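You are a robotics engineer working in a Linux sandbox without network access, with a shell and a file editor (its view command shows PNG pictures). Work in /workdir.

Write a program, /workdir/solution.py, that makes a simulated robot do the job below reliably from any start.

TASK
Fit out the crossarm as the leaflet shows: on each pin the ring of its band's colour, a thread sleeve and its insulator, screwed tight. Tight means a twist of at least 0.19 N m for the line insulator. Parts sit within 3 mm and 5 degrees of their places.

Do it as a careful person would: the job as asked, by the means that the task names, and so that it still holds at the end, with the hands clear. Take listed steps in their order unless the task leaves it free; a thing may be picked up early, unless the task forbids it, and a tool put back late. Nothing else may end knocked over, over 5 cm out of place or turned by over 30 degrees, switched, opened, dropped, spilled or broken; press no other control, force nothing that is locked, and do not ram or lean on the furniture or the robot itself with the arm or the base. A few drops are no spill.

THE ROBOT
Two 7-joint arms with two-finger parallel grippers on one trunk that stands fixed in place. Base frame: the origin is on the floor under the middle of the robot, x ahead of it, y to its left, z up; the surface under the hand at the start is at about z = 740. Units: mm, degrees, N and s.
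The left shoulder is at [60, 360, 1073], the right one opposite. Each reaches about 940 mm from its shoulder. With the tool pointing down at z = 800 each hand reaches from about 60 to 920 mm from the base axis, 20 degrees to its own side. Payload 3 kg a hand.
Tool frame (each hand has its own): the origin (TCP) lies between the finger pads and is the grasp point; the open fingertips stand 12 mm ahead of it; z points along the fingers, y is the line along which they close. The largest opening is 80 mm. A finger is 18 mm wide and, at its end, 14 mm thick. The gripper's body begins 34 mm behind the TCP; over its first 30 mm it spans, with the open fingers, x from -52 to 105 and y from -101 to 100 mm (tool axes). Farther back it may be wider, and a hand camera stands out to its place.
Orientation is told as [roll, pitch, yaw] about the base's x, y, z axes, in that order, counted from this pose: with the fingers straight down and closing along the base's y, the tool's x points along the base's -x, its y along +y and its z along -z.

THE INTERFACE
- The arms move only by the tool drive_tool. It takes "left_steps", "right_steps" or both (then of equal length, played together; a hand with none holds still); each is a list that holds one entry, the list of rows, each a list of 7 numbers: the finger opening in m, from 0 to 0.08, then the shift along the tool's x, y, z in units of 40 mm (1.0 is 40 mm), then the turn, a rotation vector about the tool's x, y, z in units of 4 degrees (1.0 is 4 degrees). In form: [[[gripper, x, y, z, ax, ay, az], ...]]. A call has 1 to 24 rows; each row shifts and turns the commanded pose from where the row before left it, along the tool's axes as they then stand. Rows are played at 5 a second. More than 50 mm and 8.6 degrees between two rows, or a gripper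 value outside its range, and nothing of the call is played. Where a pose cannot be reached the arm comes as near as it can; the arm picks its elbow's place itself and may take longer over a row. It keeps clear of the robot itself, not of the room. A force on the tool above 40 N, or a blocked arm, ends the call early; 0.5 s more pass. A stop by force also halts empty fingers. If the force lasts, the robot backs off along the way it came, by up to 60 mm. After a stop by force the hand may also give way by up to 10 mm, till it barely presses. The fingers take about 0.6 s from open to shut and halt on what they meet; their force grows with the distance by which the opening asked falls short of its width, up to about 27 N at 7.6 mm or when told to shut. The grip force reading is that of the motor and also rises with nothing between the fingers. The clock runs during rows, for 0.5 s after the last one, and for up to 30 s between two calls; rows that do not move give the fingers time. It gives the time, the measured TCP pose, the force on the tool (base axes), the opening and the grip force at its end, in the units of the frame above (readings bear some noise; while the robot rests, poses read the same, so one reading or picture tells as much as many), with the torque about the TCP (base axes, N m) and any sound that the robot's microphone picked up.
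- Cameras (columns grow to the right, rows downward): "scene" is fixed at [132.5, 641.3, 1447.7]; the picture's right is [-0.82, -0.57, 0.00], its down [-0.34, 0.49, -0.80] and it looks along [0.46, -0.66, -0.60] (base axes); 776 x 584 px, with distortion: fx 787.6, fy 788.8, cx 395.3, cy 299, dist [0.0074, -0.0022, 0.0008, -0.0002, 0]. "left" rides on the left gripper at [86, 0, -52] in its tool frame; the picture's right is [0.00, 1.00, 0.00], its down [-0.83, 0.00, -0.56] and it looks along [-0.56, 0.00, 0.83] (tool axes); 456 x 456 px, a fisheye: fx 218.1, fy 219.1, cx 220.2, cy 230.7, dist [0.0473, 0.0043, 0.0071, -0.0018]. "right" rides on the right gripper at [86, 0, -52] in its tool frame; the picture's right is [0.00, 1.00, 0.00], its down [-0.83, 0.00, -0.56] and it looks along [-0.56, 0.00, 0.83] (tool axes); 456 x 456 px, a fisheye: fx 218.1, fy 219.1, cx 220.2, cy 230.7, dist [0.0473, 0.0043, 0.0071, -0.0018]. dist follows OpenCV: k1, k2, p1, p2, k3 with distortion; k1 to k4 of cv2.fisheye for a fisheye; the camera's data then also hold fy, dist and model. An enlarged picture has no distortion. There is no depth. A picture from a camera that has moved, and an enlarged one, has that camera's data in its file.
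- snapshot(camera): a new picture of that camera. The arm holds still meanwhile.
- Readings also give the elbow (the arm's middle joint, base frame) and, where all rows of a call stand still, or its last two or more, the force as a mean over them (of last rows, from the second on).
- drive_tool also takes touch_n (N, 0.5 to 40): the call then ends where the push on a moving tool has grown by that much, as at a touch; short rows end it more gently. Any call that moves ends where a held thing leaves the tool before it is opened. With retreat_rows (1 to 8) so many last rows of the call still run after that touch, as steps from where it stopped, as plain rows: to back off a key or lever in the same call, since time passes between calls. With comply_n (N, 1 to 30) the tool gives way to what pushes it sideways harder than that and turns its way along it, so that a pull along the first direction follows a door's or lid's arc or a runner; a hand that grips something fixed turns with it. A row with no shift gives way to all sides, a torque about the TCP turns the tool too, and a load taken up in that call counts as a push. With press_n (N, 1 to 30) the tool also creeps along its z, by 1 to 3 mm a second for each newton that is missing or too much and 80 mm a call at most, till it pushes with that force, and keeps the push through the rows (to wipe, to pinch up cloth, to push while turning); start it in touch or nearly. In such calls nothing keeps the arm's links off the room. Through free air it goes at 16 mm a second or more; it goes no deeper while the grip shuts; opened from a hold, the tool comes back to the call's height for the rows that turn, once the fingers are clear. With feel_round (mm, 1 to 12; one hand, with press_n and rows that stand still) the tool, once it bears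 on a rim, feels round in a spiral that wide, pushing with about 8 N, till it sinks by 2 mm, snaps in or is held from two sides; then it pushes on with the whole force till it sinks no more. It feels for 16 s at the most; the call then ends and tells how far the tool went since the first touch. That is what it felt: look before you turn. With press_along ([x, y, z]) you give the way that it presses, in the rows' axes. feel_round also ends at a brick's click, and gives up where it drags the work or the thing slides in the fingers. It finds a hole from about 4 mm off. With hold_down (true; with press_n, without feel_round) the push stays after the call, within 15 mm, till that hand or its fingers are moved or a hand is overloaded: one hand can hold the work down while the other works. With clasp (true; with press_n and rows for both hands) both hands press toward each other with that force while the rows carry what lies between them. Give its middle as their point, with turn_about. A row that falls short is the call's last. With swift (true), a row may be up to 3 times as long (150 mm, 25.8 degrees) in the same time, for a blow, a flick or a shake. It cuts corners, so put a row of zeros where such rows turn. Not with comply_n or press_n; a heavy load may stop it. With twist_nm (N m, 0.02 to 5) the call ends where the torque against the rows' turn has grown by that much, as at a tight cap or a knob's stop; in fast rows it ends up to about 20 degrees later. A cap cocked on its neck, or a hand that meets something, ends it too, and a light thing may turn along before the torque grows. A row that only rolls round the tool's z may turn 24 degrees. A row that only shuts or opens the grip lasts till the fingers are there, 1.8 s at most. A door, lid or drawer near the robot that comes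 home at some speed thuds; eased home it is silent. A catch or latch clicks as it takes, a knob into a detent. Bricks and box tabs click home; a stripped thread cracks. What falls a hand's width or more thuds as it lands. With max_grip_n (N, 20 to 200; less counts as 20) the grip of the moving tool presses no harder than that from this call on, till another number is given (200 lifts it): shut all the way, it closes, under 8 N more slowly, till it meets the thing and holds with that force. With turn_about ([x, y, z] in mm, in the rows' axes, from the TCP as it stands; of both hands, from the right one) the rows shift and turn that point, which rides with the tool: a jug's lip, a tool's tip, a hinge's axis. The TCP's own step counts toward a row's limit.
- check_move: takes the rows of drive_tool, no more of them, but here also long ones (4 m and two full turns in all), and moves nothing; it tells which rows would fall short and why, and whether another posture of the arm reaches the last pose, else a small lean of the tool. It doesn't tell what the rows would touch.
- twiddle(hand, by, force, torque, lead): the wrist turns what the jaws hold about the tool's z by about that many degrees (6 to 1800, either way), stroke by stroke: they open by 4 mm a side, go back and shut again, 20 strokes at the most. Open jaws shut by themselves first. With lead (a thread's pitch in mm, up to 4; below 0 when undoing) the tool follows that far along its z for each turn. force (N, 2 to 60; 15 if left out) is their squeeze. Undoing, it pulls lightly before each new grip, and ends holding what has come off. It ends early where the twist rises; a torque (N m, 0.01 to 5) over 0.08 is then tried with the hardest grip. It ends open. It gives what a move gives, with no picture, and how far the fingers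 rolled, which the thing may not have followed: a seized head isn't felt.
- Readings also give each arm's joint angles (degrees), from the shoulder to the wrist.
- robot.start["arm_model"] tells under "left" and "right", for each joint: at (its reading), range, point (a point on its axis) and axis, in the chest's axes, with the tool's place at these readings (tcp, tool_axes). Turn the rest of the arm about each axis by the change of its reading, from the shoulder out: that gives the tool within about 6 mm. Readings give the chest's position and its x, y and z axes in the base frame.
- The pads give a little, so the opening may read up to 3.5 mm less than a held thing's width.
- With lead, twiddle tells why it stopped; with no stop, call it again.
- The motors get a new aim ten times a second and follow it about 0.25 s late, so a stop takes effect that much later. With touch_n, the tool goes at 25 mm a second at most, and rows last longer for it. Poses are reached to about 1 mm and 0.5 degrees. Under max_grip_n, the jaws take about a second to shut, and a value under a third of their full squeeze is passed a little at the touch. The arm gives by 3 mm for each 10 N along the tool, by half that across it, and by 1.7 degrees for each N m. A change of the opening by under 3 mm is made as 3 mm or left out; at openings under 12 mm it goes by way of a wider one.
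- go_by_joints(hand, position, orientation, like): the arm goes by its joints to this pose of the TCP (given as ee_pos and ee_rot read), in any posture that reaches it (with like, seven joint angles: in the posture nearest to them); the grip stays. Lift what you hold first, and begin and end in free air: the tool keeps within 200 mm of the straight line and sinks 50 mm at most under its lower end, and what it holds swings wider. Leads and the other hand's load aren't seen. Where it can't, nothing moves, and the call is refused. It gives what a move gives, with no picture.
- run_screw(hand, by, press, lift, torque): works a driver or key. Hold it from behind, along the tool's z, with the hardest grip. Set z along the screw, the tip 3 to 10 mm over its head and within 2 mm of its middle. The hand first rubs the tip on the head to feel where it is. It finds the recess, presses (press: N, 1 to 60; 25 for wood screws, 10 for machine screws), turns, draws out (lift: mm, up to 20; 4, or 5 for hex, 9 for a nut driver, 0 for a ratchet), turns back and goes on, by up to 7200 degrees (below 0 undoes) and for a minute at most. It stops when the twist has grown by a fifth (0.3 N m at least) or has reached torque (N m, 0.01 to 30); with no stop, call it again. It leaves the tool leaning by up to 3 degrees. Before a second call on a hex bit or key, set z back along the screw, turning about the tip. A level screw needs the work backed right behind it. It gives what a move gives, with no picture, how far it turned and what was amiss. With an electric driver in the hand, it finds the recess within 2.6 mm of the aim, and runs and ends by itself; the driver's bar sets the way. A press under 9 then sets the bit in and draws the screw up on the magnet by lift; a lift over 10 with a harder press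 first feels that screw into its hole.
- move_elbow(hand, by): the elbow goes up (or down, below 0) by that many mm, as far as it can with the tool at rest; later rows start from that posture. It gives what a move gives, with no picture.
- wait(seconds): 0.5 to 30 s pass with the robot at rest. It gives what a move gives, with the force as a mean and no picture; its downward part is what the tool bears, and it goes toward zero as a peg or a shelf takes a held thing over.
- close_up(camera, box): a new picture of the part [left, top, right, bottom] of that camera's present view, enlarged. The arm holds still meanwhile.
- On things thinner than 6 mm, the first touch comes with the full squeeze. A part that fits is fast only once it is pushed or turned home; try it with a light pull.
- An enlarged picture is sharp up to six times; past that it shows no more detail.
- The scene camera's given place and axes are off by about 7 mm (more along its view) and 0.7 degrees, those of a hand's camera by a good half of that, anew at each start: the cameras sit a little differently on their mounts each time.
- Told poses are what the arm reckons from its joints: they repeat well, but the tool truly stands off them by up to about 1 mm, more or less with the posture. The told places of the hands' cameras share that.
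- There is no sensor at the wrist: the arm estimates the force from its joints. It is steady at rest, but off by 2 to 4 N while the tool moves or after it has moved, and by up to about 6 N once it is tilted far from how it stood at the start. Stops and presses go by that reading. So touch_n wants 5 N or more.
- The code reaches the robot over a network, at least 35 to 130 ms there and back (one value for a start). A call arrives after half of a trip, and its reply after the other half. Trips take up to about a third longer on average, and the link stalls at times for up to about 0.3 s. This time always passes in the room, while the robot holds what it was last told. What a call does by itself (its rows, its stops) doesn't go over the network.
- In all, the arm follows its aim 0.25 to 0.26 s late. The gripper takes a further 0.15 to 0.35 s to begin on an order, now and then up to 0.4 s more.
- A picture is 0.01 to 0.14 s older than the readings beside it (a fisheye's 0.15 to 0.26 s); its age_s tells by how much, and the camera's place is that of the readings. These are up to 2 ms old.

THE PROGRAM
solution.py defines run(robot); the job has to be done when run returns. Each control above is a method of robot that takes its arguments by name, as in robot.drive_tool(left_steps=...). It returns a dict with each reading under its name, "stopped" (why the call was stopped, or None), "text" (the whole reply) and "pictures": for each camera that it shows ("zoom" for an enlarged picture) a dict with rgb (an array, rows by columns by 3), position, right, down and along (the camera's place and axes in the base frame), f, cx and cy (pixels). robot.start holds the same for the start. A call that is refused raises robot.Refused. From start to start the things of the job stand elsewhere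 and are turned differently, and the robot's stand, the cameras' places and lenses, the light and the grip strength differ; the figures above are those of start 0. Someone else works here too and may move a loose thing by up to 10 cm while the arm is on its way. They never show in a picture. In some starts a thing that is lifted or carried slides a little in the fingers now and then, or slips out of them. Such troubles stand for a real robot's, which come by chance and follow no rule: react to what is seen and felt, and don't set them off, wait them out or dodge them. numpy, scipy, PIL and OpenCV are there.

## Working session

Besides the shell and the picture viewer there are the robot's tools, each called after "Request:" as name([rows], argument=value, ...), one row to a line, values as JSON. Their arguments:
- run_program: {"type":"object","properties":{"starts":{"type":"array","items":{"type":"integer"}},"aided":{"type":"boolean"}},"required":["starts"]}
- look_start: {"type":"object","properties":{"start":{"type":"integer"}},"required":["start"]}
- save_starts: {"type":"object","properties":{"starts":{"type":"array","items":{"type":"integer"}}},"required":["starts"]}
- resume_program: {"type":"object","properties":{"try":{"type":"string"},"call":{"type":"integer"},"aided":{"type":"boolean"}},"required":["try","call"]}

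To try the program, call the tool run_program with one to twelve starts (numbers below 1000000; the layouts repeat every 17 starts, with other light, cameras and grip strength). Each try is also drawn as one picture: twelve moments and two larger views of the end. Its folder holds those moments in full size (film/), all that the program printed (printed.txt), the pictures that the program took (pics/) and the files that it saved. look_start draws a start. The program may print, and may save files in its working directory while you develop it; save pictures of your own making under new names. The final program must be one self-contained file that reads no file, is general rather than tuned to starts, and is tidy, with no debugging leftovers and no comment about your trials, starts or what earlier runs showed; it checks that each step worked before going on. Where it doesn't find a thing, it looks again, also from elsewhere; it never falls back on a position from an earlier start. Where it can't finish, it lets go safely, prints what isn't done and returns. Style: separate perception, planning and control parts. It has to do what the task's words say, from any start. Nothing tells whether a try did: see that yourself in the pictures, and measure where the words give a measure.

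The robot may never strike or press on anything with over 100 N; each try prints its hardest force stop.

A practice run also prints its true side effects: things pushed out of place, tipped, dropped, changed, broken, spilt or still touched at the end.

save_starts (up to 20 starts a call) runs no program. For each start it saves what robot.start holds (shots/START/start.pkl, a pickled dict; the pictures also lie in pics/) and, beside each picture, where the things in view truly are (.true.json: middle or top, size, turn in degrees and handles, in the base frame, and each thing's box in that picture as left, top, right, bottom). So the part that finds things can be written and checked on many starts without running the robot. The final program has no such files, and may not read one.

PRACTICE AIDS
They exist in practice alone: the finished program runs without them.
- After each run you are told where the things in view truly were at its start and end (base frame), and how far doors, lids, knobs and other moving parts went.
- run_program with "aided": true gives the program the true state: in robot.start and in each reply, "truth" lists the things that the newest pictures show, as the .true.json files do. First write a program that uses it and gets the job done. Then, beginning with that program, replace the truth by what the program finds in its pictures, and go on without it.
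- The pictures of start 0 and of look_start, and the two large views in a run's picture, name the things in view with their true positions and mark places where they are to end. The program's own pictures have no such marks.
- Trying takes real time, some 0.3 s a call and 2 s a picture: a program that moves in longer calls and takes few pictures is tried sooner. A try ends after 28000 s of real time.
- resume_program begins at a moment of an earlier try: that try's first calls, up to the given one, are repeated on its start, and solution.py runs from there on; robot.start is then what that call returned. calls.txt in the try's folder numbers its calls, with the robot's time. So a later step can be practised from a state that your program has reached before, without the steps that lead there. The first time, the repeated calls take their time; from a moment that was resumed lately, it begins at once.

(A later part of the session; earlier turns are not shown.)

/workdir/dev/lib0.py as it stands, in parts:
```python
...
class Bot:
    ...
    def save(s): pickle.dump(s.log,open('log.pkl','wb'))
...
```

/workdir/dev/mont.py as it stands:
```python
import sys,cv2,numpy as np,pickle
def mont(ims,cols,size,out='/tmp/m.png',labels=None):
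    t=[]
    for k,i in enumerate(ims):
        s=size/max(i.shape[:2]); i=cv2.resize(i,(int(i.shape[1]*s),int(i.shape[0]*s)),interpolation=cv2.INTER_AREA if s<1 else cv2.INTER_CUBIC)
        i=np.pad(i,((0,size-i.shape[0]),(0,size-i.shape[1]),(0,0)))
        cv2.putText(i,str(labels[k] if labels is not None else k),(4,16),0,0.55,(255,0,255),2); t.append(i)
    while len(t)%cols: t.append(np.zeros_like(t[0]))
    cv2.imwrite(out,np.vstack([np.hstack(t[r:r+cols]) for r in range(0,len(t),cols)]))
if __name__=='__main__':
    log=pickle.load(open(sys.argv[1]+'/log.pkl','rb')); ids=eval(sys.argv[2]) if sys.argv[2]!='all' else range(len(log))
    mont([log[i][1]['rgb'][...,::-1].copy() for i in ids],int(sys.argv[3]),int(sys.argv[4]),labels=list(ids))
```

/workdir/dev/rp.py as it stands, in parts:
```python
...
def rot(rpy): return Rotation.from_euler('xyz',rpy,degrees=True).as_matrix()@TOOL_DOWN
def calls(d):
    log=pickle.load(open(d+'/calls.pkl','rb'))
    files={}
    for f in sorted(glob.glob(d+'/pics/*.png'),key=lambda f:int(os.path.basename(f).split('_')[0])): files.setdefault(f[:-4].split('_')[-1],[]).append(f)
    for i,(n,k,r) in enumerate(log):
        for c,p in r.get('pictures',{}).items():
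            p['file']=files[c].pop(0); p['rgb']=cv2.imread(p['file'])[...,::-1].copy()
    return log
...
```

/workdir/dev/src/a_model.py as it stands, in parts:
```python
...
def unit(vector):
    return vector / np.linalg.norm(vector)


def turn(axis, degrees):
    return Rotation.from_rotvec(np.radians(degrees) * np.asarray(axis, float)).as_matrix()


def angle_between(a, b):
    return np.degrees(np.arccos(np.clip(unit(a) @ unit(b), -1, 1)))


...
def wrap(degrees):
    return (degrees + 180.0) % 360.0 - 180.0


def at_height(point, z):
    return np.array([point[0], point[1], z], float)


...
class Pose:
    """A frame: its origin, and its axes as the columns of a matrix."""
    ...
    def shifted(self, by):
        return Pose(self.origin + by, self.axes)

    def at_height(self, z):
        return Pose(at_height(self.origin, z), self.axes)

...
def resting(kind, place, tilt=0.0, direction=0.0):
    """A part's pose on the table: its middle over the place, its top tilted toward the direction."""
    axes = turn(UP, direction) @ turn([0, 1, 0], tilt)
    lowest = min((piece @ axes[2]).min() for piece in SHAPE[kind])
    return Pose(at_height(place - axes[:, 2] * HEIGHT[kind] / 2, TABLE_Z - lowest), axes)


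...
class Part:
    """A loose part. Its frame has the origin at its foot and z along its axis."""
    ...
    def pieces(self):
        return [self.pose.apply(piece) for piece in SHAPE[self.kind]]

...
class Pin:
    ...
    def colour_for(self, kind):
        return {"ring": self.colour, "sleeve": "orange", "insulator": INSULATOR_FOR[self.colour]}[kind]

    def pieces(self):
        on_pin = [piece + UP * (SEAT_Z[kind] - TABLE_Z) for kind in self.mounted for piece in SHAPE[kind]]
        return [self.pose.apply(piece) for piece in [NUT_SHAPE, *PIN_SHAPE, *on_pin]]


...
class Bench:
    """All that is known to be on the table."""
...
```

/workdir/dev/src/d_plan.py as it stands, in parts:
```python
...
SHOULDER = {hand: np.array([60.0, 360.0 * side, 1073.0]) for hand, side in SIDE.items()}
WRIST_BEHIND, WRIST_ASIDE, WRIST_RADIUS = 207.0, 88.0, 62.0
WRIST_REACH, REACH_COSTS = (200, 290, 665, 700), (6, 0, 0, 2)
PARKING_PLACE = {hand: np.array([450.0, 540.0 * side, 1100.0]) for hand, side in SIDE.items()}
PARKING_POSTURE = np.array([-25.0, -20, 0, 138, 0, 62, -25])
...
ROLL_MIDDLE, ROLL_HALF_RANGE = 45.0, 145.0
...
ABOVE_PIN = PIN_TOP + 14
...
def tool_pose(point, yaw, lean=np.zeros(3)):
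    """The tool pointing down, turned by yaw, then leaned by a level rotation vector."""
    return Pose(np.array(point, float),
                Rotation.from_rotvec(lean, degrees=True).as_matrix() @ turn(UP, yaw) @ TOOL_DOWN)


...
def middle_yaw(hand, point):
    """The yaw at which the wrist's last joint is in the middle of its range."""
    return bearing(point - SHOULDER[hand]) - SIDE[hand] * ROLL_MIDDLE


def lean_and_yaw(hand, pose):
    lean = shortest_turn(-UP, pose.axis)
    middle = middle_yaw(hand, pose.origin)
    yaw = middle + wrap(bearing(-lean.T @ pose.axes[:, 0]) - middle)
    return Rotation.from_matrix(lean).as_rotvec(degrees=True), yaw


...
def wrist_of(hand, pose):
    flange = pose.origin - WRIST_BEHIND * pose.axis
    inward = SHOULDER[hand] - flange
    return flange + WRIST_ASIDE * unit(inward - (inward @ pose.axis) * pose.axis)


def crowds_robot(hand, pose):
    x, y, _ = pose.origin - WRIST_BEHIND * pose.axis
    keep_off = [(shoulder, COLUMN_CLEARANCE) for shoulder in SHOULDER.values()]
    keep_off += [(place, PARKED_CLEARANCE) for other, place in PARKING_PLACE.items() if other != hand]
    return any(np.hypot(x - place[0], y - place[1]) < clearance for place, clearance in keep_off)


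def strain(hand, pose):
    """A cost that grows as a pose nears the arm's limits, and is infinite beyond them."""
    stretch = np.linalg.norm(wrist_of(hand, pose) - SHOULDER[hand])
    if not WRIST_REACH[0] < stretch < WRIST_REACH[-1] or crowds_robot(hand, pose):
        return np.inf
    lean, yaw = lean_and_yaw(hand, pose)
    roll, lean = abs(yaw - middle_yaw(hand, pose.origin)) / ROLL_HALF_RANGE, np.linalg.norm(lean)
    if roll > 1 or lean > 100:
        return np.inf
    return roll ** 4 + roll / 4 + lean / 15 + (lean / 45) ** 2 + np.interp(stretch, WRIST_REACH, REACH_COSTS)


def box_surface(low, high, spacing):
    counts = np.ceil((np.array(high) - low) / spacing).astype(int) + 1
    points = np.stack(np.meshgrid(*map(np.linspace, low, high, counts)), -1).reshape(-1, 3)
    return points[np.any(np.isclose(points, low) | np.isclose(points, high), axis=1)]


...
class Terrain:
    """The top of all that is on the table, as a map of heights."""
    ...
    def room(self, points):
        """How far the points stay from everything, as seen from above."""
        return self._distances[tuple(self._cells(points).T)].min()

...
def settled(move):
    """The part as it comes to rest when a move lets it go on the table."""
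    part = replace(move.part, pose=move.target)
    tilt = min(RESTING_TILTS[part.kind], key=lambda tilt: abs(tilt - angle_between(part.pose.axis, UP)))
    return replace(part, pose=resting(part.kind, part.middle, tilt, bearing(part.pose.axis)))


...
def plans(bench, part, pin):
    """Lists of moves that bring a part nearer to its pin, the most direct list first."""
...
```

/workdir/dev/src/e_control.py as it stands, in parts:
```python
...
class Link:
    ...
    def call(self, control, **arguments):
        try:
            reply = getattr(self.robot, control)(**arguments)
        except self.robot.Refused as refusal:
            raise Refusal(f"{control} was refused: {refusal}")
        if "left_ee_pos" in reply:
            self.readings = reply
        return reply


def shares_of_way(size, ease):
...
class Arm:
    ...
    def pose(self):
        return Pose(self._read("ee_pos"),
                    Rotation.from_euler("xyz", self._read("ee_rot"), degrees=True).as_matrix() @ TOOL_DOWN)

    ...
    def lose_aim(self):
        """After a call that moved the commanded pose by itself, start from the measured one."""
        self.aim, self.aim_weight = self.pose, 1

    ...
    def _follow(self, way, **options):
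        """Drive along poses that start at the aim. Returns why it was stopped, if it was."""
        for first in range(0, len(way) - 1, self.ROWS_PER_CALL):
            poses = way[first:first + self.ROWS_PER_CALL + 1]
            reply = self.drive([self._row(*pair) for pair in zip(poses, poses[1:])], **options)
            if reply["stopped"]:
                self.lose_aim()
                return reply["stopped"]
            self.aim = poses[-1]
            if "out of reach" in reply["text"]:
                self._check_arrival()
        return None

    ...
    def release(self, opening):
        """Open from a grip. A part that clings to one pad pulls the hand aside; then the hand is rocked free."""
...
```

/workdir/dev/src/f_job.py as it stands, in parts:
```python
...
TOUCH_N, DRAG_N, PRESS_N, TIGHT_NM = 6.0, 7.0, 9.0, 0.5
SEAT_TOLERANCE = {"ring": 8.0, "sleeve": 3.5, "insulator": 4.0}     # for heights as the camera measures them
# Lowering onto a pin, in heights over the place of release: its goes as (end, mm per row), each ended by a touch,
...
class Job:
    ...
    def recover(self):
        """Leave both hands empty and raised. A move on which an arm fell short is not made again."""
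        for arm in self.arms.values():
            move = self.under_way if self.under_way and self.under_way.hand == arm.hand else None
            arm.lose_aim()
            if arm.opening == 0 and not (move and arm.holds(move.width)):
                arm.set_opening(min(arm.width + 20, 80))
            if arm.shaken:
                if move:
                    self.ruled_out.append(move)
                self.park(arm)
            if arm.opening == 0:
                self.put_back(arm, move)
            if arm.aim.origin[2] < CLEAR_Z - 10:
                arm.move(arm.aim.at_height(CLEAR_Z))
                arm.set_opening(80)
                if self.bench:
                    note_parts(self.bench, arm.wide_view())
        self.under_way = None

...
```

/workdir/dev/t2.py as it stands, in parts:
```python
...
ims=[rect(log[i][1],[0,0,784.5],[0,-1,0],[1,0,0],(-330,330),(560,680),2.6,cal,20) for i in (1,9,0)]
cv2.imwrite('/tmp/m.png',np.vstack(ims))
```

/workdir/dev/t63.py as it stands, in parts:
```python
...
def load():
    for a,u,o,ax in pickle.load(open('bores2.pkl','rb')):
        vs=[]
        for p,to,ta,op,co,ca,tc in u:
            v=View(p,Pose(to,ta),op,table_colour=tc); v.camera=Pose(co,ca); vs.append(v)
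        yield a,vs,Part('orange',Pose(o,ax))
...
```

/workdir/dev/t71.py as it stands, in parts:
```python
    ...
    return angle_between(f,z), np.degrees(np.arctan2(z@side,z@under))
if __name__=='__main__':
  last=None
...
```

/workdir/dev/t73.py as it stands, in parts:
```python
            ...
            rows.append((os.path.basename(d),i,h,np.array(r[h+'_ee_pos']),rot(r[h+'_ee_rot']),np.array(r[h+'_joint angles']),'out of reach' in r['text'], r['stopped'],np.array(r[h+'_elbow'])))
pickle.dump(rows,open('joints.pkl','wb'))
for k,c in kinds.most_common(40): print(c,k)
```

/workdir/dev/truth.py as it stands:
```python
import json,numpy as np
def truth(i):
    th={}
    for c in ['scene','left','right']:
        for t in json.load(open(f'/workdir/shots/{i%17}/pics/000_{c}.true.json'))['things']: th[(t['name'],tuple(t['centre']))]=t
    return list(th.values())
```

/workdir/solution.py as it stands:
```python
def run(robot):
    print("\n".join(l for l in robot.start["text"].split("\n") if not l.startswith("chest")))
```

```bash
cd /workdir/dev; cat > t74.py <<'E'
from rp import *
rows=pickle.load(open('joints.pkl','rb'))
UPPER,FORE=326.6,392.8
def wrist_angles(hand,pose):
    r=wrist_of(hand,pose)-SHOULDER[hand]; L=np.linalg.norm(r); u=r/L
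    up=unit(UP-(UP@u)*u)
    a=np.arccos(np.clip((L*L+FORE**2-UPPER**2)/(2*L*FORE),-1,1))+np.radians(12.1)
    f=u*np.cos(a)-up*np.sin(a); under=-(u*np.sin(a)+up*np.cos(a)); z=pose.axis
    return z@f,z@under,z@np.cross(f,under)*SIDE[hand]
if __name__=='__main__':
  out=[]
  for d,i,h,p,R,q,oor,st,el in rows:
    if int(d[:3])<21: continue
    P=Pose(p,R); f,u,s=wrist_angles(h,P)
    out.append((np.degrees(np.arctan2(u,f)),np.degrees(np.arcsin(s)),angle_between(P.axis,-UP),el[2],q[1],q[2],q[4],q[5],oor))
  o=np.array(out); np.save('wr.npy',o)
  good=(np.abs(o[:,5])<15)&(np.abs(o[:,6])<15); print('model-q6',np.percentile((o[:,0]-o[:,7])[good],[1,50,99]))
  im=np.full((760,1000,3),255,np.uint8)
  for x in range(-100,101,20): cv2.line(im,(500+x*5,0),(500+x*5,759),(220,)*3); cv2.putText(im,str(x),(490+x*5,750),0,.4,0)
  for y in range(-60,141,20): cv2.line(im,(0,int(500-y*3.5)),(999,int(500-y*3.5)),(220,)*3); cv2.putText(im,str(y),(0,int(500-y*3.5)),0,.4,0)
  for r in o[np.argsort(-o[:,3])]:
    col=(0,0,255) if r[3]<1150 else (0,160,255) if r[3]<1200 else (0,170,0) if r[7]>-15 else (255,0,0)
    cv2.circle(im,(int(500+r[1]*5),int(500-r[0]*3.5)),4 if r[8] else 2,col,1 if r[8] else -1)
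  cv2.imwrite('/tmp/m.png',im)
  for h,p,e in (('right',[560.6,69,905.5],[3.8,-88.3,3.6]),('left',[604,105,923],[28.8,-27.6,-112.3])):
    f,u,s=wrist_angles(h,Pose(np.array(p),rot(e))); print(np.degrees(np.arctan2(u,f)),np.degrees(np.arcsin(s)))
E
python3 t74.py
```

```text
model-q6 [-0.863 -0.052  0.128]
-69.85032905567425 38.95420949458854
-2.367708407916042 -25.87719183163597
```

View /tmp/m.png

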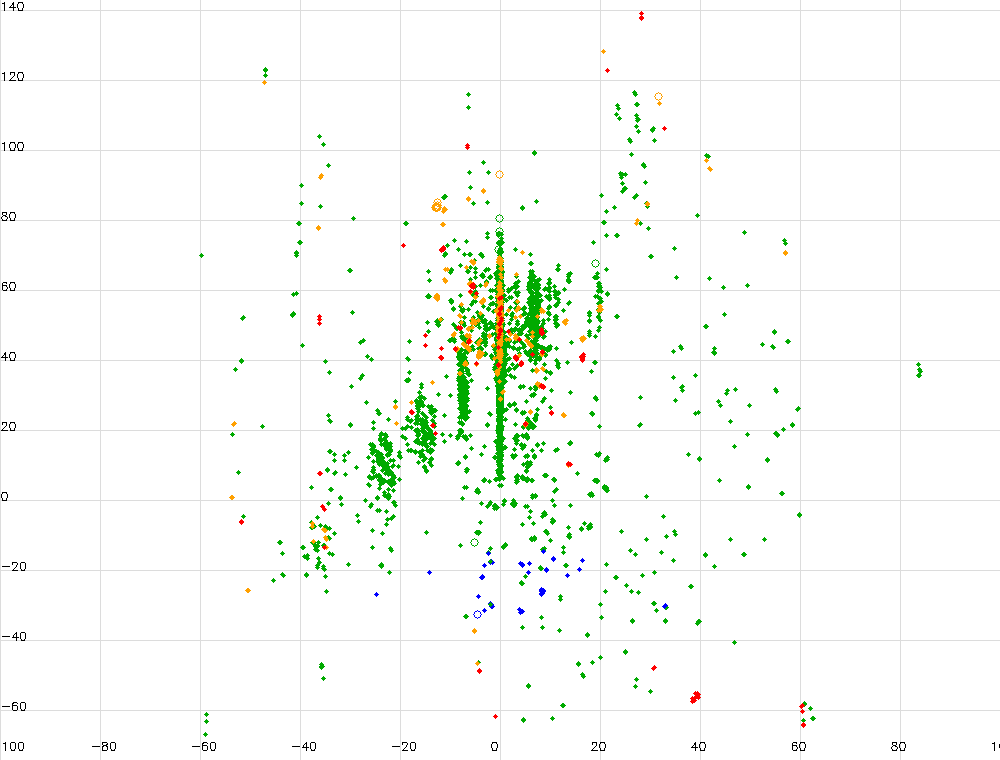

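```bash
cd /workdir/dev; cat > t75.py <<'E'
from rp import *
from t74 import wrist_angles
for d in sorted(glob.glob('/workdir/runs/0*')):
    if not os.path.exists(d+'/calls.pkl'): continue
    try: log=pickle.load(open(d+'/calls.pkl','rb'))
    except Exception as e: continue
    for i,(n,k,r) in enumerate(log):
        if r.get('stopped') and 'passed its limit' in r['stopped']:
            h='left' if 'left_steps' in k or k.get('hand')=='left' else 'right'
            t=[np.round(np.array(t['centre'])-r[h+'_ee_pos'],1).tolist() for t in r.get('truth',[]) if 'insul' in t['name'] and np.linalg.norm(np.array(t['centre'])-r[h+'_ee_pos'])<60]
            print(os.path.basename(d),i,n,re.findall(r'at (\d+) N',r['stopped']),r[h+'_ee_pos'],r[h+'_grip_width'],r.get('fingers rolled'),r.get('strokes'),t)
rows=pickle.load(open('joints.pkl','rb')); seen=set()
for d,i,h,p,R,q,oor,st,el in rows:
    if int(d[:3])<21: continue
    P=Pose(p,R); f,u,s=wrist_angles(h,P); pitch=np.degrees(np.arctan2(u,f))
    if el[2]<1140 and pitch>-38 and (d,i//30) not in seen:
        seen.add((d,i//30)); print(d,i,h,p.round(),'lean %.0f pitch %.0f stretch %.0f'%(angle_between(P.axis,-UP),pitch,np.linalg.norm(wrist_of(h,P)-SHOULDER[h])),q.round(),el.round())
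E
python3 t75.py | cut -c1-190
```

```text
021_start9 264 twiddle ['40'] [669.2, 71.2, 893.8] 49.6 690.0 5 [[0.8, -1.2, -23.8]]
022_start12 260 twiddle ['40'] [620.4, 220.3, 895.1] 49.9 720.0 5 [[-0.4, -0.3, -25.1]]
022_start16 305 drive_tool ['42'] [569.7, -329.7, 902.4] 49.0 None None [[0.3, -0.3, -24.4]]
022_start16 314 twiddle ['40'] [570.4, -328.8, 898.3] 49.6 320.0 3 [[-0.4, -1.2, -24.3]]
024_start19 295 drive_tool ['40'] [619.9, 319.4, 903.2] 49.7 None None [[0.1, 0.6, -25.2]]
025_start35 232 drive_tool ['40'] [570.2, 419.2, 900.9] 49.8 None None [[-0.2, 0.8, -22.9]]
025_start37 259 drive_tool ['57'] [569.9, 370.5, 903.5] 49.5 None None [[0.1, -0.5, -25.5]]
032_start46 176 drive_tool ['52'] [614.4, 17.5, 874.6] 32.5 None None []
032_start48 195 drive_tool ['40'] [618.9, 16.0, 763.3] 20.5 None None []
032_start50 288 twiddle ['40'] [570.3, -130.6, 890.8] 49.9 31.0 1 [[-0.3, 0.6, -24.8]]
041_start52 18 drive_tool ['40'] [329.4, -117.0, 816.2] 48.9 None None [[4.6, 2.0, -22.2]]
041_start52 110 drive_tool ['47'] [569.9, -180.3, 902.8] 49.7 None None [[0.1, 0.3, -24.8]]
042_start58 249 twiddle ['40'] [620.2, 270.0, 889.0] 49.4 1.0 1 [[-0.2, 0.0, -23.0]]
044_start103 401 twiddle ['40'] [570.3, -179.9, 891.5] 49.0 21.0 1 [[-0.3, -0.1, -25.5]]
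047_start116 350 drive_tool ['43'] [570.4, -229.6, 900.3] 49.1 None None [[-0.4, -0.4, -22.3]]
021_start7 180 right [749. -82. 763.] lean 0 pitch 48 stretch 662 [-131.  -69.  138.   70.   48.   58.   16.] [ 308. -155. 1128.]
021_start9 74 right [800. -43. 756.] lean 20 pitch 40 stretch 691 [  13.   72.   22.   56.  -49.   49. -100.] [ 368. -256. 1099.]
022_start10 63 left [ 499. -294.  757.] lean 10 pitch 48 stretch 691 [  49.   69.   14.   58.  -28.   51. -109.] [ 257.  102. 1111.]
022_start12 125 right [ 831. -244.  757.] lean 10 pitch 39 stretch 672 [   2.   64.   11.   68.  -21.   41. -144.] [ 379. -336. 1139.]
022_start13 64 left [726. -64. 757.] lean 10 pitch 40 stretch 680 [  20.   68.   20.   64.  -30.   44. -148.] [ 352.  223. 1122.]
022_start13 117 right [742.  23. 757.] lean 10 pitch 48 stretch 688 [  18.   69.   20.   60.  -35.   52. -103.] [ 357. -230. 1115.]
022_start13 120 right [741.  24. 757.] lean 10 pitch 48 stretch 687 [  19.   69.   20.   60.  -35.   52. -103.] [ 357. -230. 1116.]
023_start11 63 left [666.  20. 758.] lean 22 pitch 72 stretch 682 [  14.   65.   19.   64.   -6.   72. -144.] [ 362.  254. 1138.]
023_start19 73 left [ 690. -103.  758.] lean 5 pitch 48 stretch 688 [  24.   68.   21.   60.  -27.   51. -146.] [ 342.  202. 1117.]
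024_start11 63 left [667.  20. 757.] lean 22 pitch 72 stretch 683 [  15.   65.   18.   64.   -5.   72. -145.] [ 362.  252. 1136.]
024_start11 592 left [324. -75. 809.] lean 74 pitch 106 stretch 615 [-60. -79. 121.  89.   9.  95. -56.] [ -36.   48. 1091.]
024_start19 64 left [664. -56. 757.] lean 10 pitch 61 stretch 683 [36. 64. -4. 63. 10. 62. 28.] [ 323.  178. 1139.]
024_start22 72 left [811.  23. 758.] lean 20 pitch 32 stretch 691 [  24.   70.    2.   59.  -17.   34. -143.] [ 356.  226. 1104.]
024_start22 193 left [668. -23. 917.] lean 50 pitch -3 stretch 536 [-36.  82.  74. 104. -72.  24. -20.] [ 363.  480. 1093.]
024_start23 225 left [613. 123. 917.] lean 21 pitch 19 stretch 459 [-56.  79.  86. 121. -85.  60.  -2.] [ 304.  570. 1129.]
025_start34 370 right [688. 184. 807.] lean 30 pitch 25 stretch 677 [ 22.  67.  25.  66.  -4.  27. -44.] [ 342. -205. 1129.]
025_start34 408 left [366. -85. 809.] lean 74 pitch 123 stretch 686 [ 83.  71. -28.  62.  -8. 117. -34.] [ 136.   44. 1105.]
025_start36 63 left [663. -55. 757.] lean 10 pitch 61 stretch 682 [37. 64. -6. 64. 13. 62. 27.] [ 320.  173. 1140.]
025_start39 71 left [810.  26. 756.] lean 20 pitch 32 stretch 689 [  19.   70.    9.   59.  -28.   35. -138.] [ 363.  241. 1104.]
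025_start41 185 right [749. -82. 762.] lean 0 pitch 48 stretch 664 [ -4.  68.  38.  70. -44.  56.  41.] [ 380. -328. 1132.]
025_start43 78 right [801. -44. 757.] lean 20 pitch 41 stretch 692 [  14.   72.   21.   56.  -48.   50. -101.] [ 368. -254. 1098.]
032_start44 63 left [ 500. -294.  756.] lean 10 pitch 48 stretch 692 [  49.   69.   14.   58.  -28.   51. -109.] [ 256.  102. 1112.]
032_start45 63 left [666.  18. 758.] lean 22 pitch 72 stretch 682 [  15.   64.   18.   64.   -5.   72. -145.] [ 361.  252. 1138.]
032_start46 121 right [ 831. -243.  757.] lean 10 pitch 39 stretch 672 [   0.   64.   12.   68.  -23.   41. -144.] [ 379. -339. 1139.]
032_start47 64 left [727. -65. 757.] lean 10 pitch 41 stretch 682 [  19.   68.   22.   62.  -32.   45. -147.] [ 354.  226. 1118.]
032_start47 178 right [ 790. -131.  769.] lean 0 pitch 53 stretch 684 [ 10.  64.  12.  63. -13.  54. -52.] [ 372. -289. 1137.]
032_start47 180 right [ 788. -131.  769.] lean 0 pitch 53 stretch 683 [ 10.  64.  12.  63. -13.  54. -52.] [ 372. -289. 1138.]
032_start49 316 right [722. 105. 857.] lean 37 pitch 53 stretch 695 [ 14.  66.  27.  56.  14.  56. -91.] [ 360. -246. 1133.]
032_start51 282 right [689. 186. 807.] lean 20 pitch 40 stretch 697 [ 27.  70.  21.  55. -10.  41. -36.] [ 333. -184. 1111.]
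042_start56 77 left [810.  23. 757.] lean 20 pitch 32 stretch 690 [  19.   70.   10.   58.  -30.   36. -138.] [ 363.  242. 1102.]
042_start58 187 right [749. -82. 756.] lean 0 pitch 48 stretch 665 [-131.  -70.  139.   69.   47.   58.   17.] [ 310. -156. 1123.]
042_start60 77 right [801. -43. 756.] lean 20 pitch 41 stretch 693 [  14.   72.   22.   55.  -48.   50. -101.] [ 368. -254. 1096.]
042_start61 65 left [ 500. -295.  758.] lean 10 pitch 49 stretch 692 [ 64.  68. -11.  58.   3.  49.  59.] [ 215.   75. 1113.]
042_start62 64 left [668.  19. 758.] lean 22 pitch 72 stretch 683 [  11.   66.   24.   63.  -11.   72. -142.] [ 367.  264. 1131.]
042_start63 119 right [ 831. -242.  756.] lean 10 pitch 41 stretch 676 [   3.   65.   10.   66.  -22.   44. -128.] [ 379. -330. 1134.]
042_start63 120 right [ 831. -243.  756.] lean 10 pitch 41 stretch 676 [   3.   65.   10.   66.  -22.   44. -128.] [ 379. -330. 1134.]
047_start111 82 right [800. -45. 758.] lean 20 pitch 41 stretch 691 [  14.   72.   21.   56.  -48.   50. -100.] [ 368. -255. 1100.]
047_start113 64 left [664.  19. 758.] lean 22 pitch 71 stretch 681 [  12.   66.   24.   64.  -11.   72. -143.] [ 366.  264. 1135.]
047_start114 210 right [750.  14. 758.] lean 10 pitch 38 stretch 674 [26. 64.  3. 68. -4. 38. -0.] [ 345. -215. 1139.]
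047_start115 65 left [728. -63. 757.] lean 10 pitch 40 stretch 681 [  20.   68.   21.   63.  -31.   44. -147.] [ 354.  225. 1120.]
047_start117 151 right [686. -21. 757.] lean 1 pitch 43 stretch 636 [  -6.   69.   48.   79.  -55.   57. -131.] [ 380. -334. 1135.]
047_start119 301 right [689. 186. 808.] lean 20 pitch 40 stretch 696 [ 26.  70.  24.  56. -14.  42. -34.] [ 336. -189. 1110.]
049_start200 65 left [728. -64. 757.] lean 10 pitch 41 stretch 682 [  19.   68.   22.   63.  -32.   45. -147.] [ 354.  226. 1118.]
049_start201 279 right [ 838. -233.  806.] lean 10 pitch 49 stretch 683 [-12.  67.  34.  62. -28.  52. -42.] [ 380. -384. 1133.]
065_start200 65 left [727. -64. 757.] lean 10 pitch 40 stretch 680 [  19.   68.   22.   63.  -32.   44. -147.] [ 354.  227. 1120.]
065_start202 316 right [723. 114. 815.] lean 9 pitch 52 stretch 700 [36. 66. -1. 53.  0. 52.  1.] [ 322. -171. 1124.]
065_start213 80 right [802. -45. 758.] lean 20 pitch 41 stretch 692 [  14.   72.   20.   56.  -47.   49. -101.] [ 367. -253. 1098.]
071_start200 65 left [726. -63. 755.] lean 10 pitch 40 stretch 681 [  19.   68.   22.   63.  -32.   44. -147.] [ 355.  227. 1119.]
071_start213 78 right [802. -45. 756.] lean 20 pitch 41 stretch 693 [  15.   72.   20.   56.  -47.   49. -101.] [ 367. -252. 1098.]
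071_start214 358 right [652. 214. 858.] lean 20 pitch 47 stretch 692 [ 20.  69.  40.  57. -26.  50. -42.] [ 340. -201. 1129.]
071_start214 360 right [652. 213. 807.] lean 20 pitch 44 stretch 697 [ 22.  74.  38.  54. -27.  47. -43.] [ 340. -194. 1099.]
075_start303 272 right [ 838. -234.  807.] lean 10 pitch 49 stretch 682 [-13.  67.  34.  63. -29.  53. -42.] [ 380. -386. 1133.]
```

```bash
cd /workdir/dev; python3 - <<'E'
def sub(p,old,new):
    s=open(p).read(); assert s.count(old)==1,(p,old,s.count(old)); open(p,'w').write(s.replace(old,new))
p='src/d_plan.py'
sub(p,'''WRIST_REACH, REACH_COSTS = (200, 290, 665, 700), (6, 0, 0, 2)
''','''UPPER_ARM, FOREARM, FOREARM_KINK = 327.0, 393.0, 12.0
WRIST_REACH, REACH_COSTS = (200, 290, 665, 700), (6, 0, 0, 2)
WRIST_BENDS, BEND_COSTS = (-35, -5), (3, 0)     # bent back any farther, the arm swings its elbow down instead
''')
sub(p,'''def crowds_robot(''','''def wrist_bend(reach, pose):
    """By how many degrees the tool points below the forearm's line; reach leads from the shoulder to the wrist."""
    length, ahead = np.linalg.norm(reach), unit(reach)
    below = unit(ahead * ahead[2] - UP)
    slope = np.degrees(np.arccos((length ** 2 + FOREARM ** 2 - UPPER_ARM ** 2) / (2 * length * FOREARM)))
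    return wrap(np.degrees(np.arctan2(pose.axis @ below, pose.axis @ ahead)) - slope - FOREARM_KINK)


def crowds_robot(''')
s=open(p).read()
a=s.index('    stretch = np.linalg.norm(wrist_of(hand, pose) - SHOULDER[hand])'); b=s.index('def box_surface')
s=s[:a]+'''    reach = wrist_of(hand, pose) - SHOULDER[hand]
    stretch = np.linalg.norm(reach)
    if not WRIST_REACH[0] < stretch < WRIST_REACH[-1] or crowds_robot(hand, pose):
        return np.inf
    (lean, yaw), bend = lean_and_yaw(hand, pose), wrist_bend(reach, pose)
    roll, lean = abs(yaw - middle_yaw(hand, pose.origin)) / ROLL_HALF_RANGE, np.linalg.norm(lean)
    if roll > 1 or lean > 100 or bend < WRIST_BENDS[0]:
        return np.inf
    return (roll ** 4 + roll / 4 + lean / 15 + (lean / 45) ** 2
            + np.interp(stretch, WRIST_REACH, REACH_COSTS) + np.interp(bend, WRIST_BENDS, BEND_COSTS))


'''+s[b:]
open(p,'w').write(s)
p='src/e_control.py'
sub(p,'''        if "left_ee_pos" in reply:
            self.readings = reply
        return reply
''','''        if "left_ee_pos" in reply:
            self.readings = reply
        leaning = [line for line in reply["text"].splitlines() if "leant on" in line]
        return dict(reply, stopped=leaning[0]) if leaning else reply
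''')
sub(p,'''            if reply["stopped"]:
                self.lose_aim()
                return reply["stopped"]
''','''            if reply["stopped"]:
                self.shaken |= any(word in reply["stopped"] for word in ("blocked", "leant"))
                self.lose_aim()
                return reply["stopped"]
''')
sub('src/f_job.py','A move on which an arm fell short is not made again.','A move that an arm failed to follow is not made again.')
E
cat > t76.py <<'E'
from rp import *
import rp
from t74 import wrist_angles
from multiprocessing import Pool
rows=pickle.load(open('joints.pkl','rb'))
e=[]
for d,i,h,p,R,q,oor,st,el in rows[::40]:
    P=Pose(p,R); r=wrist_of(h,P)-SHOULDER[h]
    if np.linalg.norm(r)<700: f,u,s=wrist_angles(h,P); e.append(wrist_bend(r,P)-np.degrees(np.arctan2(u,f)))
print(np.abs(e).max())
def case(seed):
    rng=np.random.default_rng(seed); out=[]
    x0,y0=rng.choice([570,620,670]),rng.choice([170,220,270,320,370,420])
    kind=['sleeve','sleeve','ring','insulator'][seed%4]
    pins=[Pin(c,Pose(np.array([x0,y0-200*i,740.]),turn(UP,-90))) for i,c in enumerate(BAND_COLOURS)]
    k=rng.integers(4); step=STEPS.index(kind)
    for j,p in enumerate(pins):
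        p.seen_by={h:p.pose for h in HANDS if strain(h,tool_pose(at_height(p.place(),ABOVE_PIN+90),middle_yaw(h,p.place())))<np.inf}
        p.mounted=list(STEPS[:step+(j<k)]); p.done=list(p.mounted)
    b=Bench(pins); b.leaflet=Pose(np.array([x0+196,y0-300,740.]))
    pin=pins[k]
    while True:
        place=np.array([x0+rng.uniform(-220,130),pin.place()[1]+rng.uniform(-200,200),0])
        part=Part(pin.colour_for(kind),resting(kind,place,RESTING_TILTS[kind][1],rng.uniform(0,360)))
        if Terrain(b.pieces()).room(np.vstack(part.pieces()))>4: break
    for limit in ((-179,-178),(-35,-5)):
        rp.WRIST_BENDS=limit; b.parts=[replace(part)]; hist=[]
        for n in range(5):
            q=b.parts[0]
            m=next(itertools.chain.from_iterable(plans(b,q,pin)),None)
            if m is None: hist.append('NONE'); break
            hist.append('%s%s%.0f/%.0f'%(m.hand[0],type(m).__name__[0] if not m.pin else 'P',*[wrist_bend(wrist_of(m.hand,x)-SHOULDER[m.hand],x) for x in (m.grip,m.release)]))
            if m.pin: break
            b.parts=[replace(q,pose=q.pose.shifted(m.release.origin-m.grip.origin)) if isinstance(m,Drag) else settled(m)]
        out.append(hist)
    return seed,kind,place.round()[:2].tolist(),out
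if __name__=='__main__':
    R=Pool(os.cpu_count()).map(case,range(160))
    for j in (0,1): print('ok',sum('P' in r[3][j][-1] for r in R),'moves',sum(len(r[3][j]) for r in R))
    for r in R:
        if len(r[3][0])!=len(r[3][1]) or 'P' not in r[3][1][-1]: print(r)
E
nproc; time python3 t76.py | cut -c1-200
```

```text
2
0.06058723800724408
ok 160 moves 263
ok 160 moves 277
(5, 'sleeve', [584.0, 333.0], [['lP19/-79'], ['lM19/14', 'lP76/-2']])
(10, 'ring', [740.0, 80.0], [['lP47/-78'], ['lM47/14', 'lP3/99']])
(24, 'sleeve', [543.0, -203.0], [['rP2/-97'], ['rM2/2', 'rP76/-5']])
(45, 'sleeve', [717.0, 45.0], [['lP48/-58'], ['lM48/14', 'rP76/8']])
(48, 'sleeve', [652.0, 106.0], [['lP32/-81'], ['lM32/14', 'lP76/-5']])
(50, 'ring', [591.0, -124.0], [['lP43/-69'], ['rM25/14', 'rP76/4']])
(59, 'insulator', [491.0, -129.0], [['rR82/-40', 'rP16/49'], ['rM18/16', 'rR71/-3', 'rP16/49']])
(67, 'insulator', [481.0, 35.0], [['rR97/-37', 'rP23/47'], ['rM28/16', 'rR71/-3', 'rP16/47']])
(85, 'sleeve', [612.0, -439.0], [['rP9/-89'], ['rM9/15', 'rP17/96']])
(102, 'ring', [688.0, -311.0], [['rP53/-83'], ['rM53/15', 'rP17/104']])
(109, 'sleeve', [663.0, 53.0], [['lD39/42', 'lP50/-92'], ['lD39/42', 'lM50/21', 'rP76/14']])
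(111, 'insulator', [438.0, -111.0], [['lR56/-77', 'rP13/40'], ['lM31/16', 'lR71/-3', 'rP27/40']])
(121, 'sleeve', [638.0, 152.0], [['lP33/-76'], ['lM36/14', 'lP76/-2']])
(151, 'insulator', [618.0, -527.0], [['rR74/-75', 'rP22/43'], ['rM29/16', 'rR71/-3', 'rP16/43']])
real	5m36.085s
user	9m25.604s
sys	0m11.373s
```

```bash
cd /workdir/dev; ls; cat build.sh; wc -l src/*.py; ls ../runs 2>/dev/null | tail -20
```

```text
bores.pkl
bores2.pkl
build.sh
cl.py
e1.py
e2.py
e3.py
e4.py
e5.py
e6.py
e7.py
e8.py
exp_cling.py
exp_cling2.py
exp_drop.py
exp_head.py
exp_jolt.py
exp_jolt2.py
exp_jolt3.py
exp_near.py
exp_slip.py
exp_thread.py
exp_thread2.py
exp_tight.py
exp_unwind.py
final_v1.py
final_v2.py
final_v3.py
holds_017.pkl
holds_021.pkl
holds_022.pkl
holds_025.pkl
joints.pkl
lib0.py
mk_holds.py
mont.py
rp.py
src
src_v1
src_v2
src_v3
src_v4
src_v5
src_v6
stops.py
sumup.py
t1.py
t10.py
t2.py
t20.py
t21.py
t22.py
t23.py
t24.py
t25.py
t26.py
t27.py
t28.py
t29.py
t3.py
t30.py
t31.py
t32.py
t33.py
t34.py
t35.py
t36.py
t37.py
t38.py
t4.py
t40.py
t41.py
t42.py
t43.py
t44.py
t45.py
t46.py
t5.py
t50.py
t51.py
t52.py
t6.py
t60.py
t61.py
t62.py
t63.py
t64.py
t65.py
t7.py
t70.py
t71.py
t72.py
t73.py
t74.py
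t75.py
t76.py
t8.py
t9.py
truth.py
vis.py
wr.npy
wrap.py
x1.py
x2.py
x3.py
#!/bin/bash
# build.sh [final | experiment.py]
cd /workdir/dev
if [ "$1" = final ]; then cat src/*.py | grep -v '^ *DBG(' > ../solution.py
else cat src/*.py $1 wrap.py > ../solution.py; fi
python3 -m py_compile ../solution.py && rm -rf ../__pycache__
   270 src/a_model.py
   256 src/b_view.py
   128 src/c_edges.py
   177 src/c_parts.py
   556 src/d_plan.py
   258 src/e_control.py
   439 src/f_job.py
  2084 total
072_start300
072_start301
072_start302
072_start303
072_start304
072_start305
072_start306
072_start307
072_start308
072_start309
072_start310
072_start311
073_start304
074_start304
075_start303
075_start304
075_start305
075_start309
076_start305
077_start309
```

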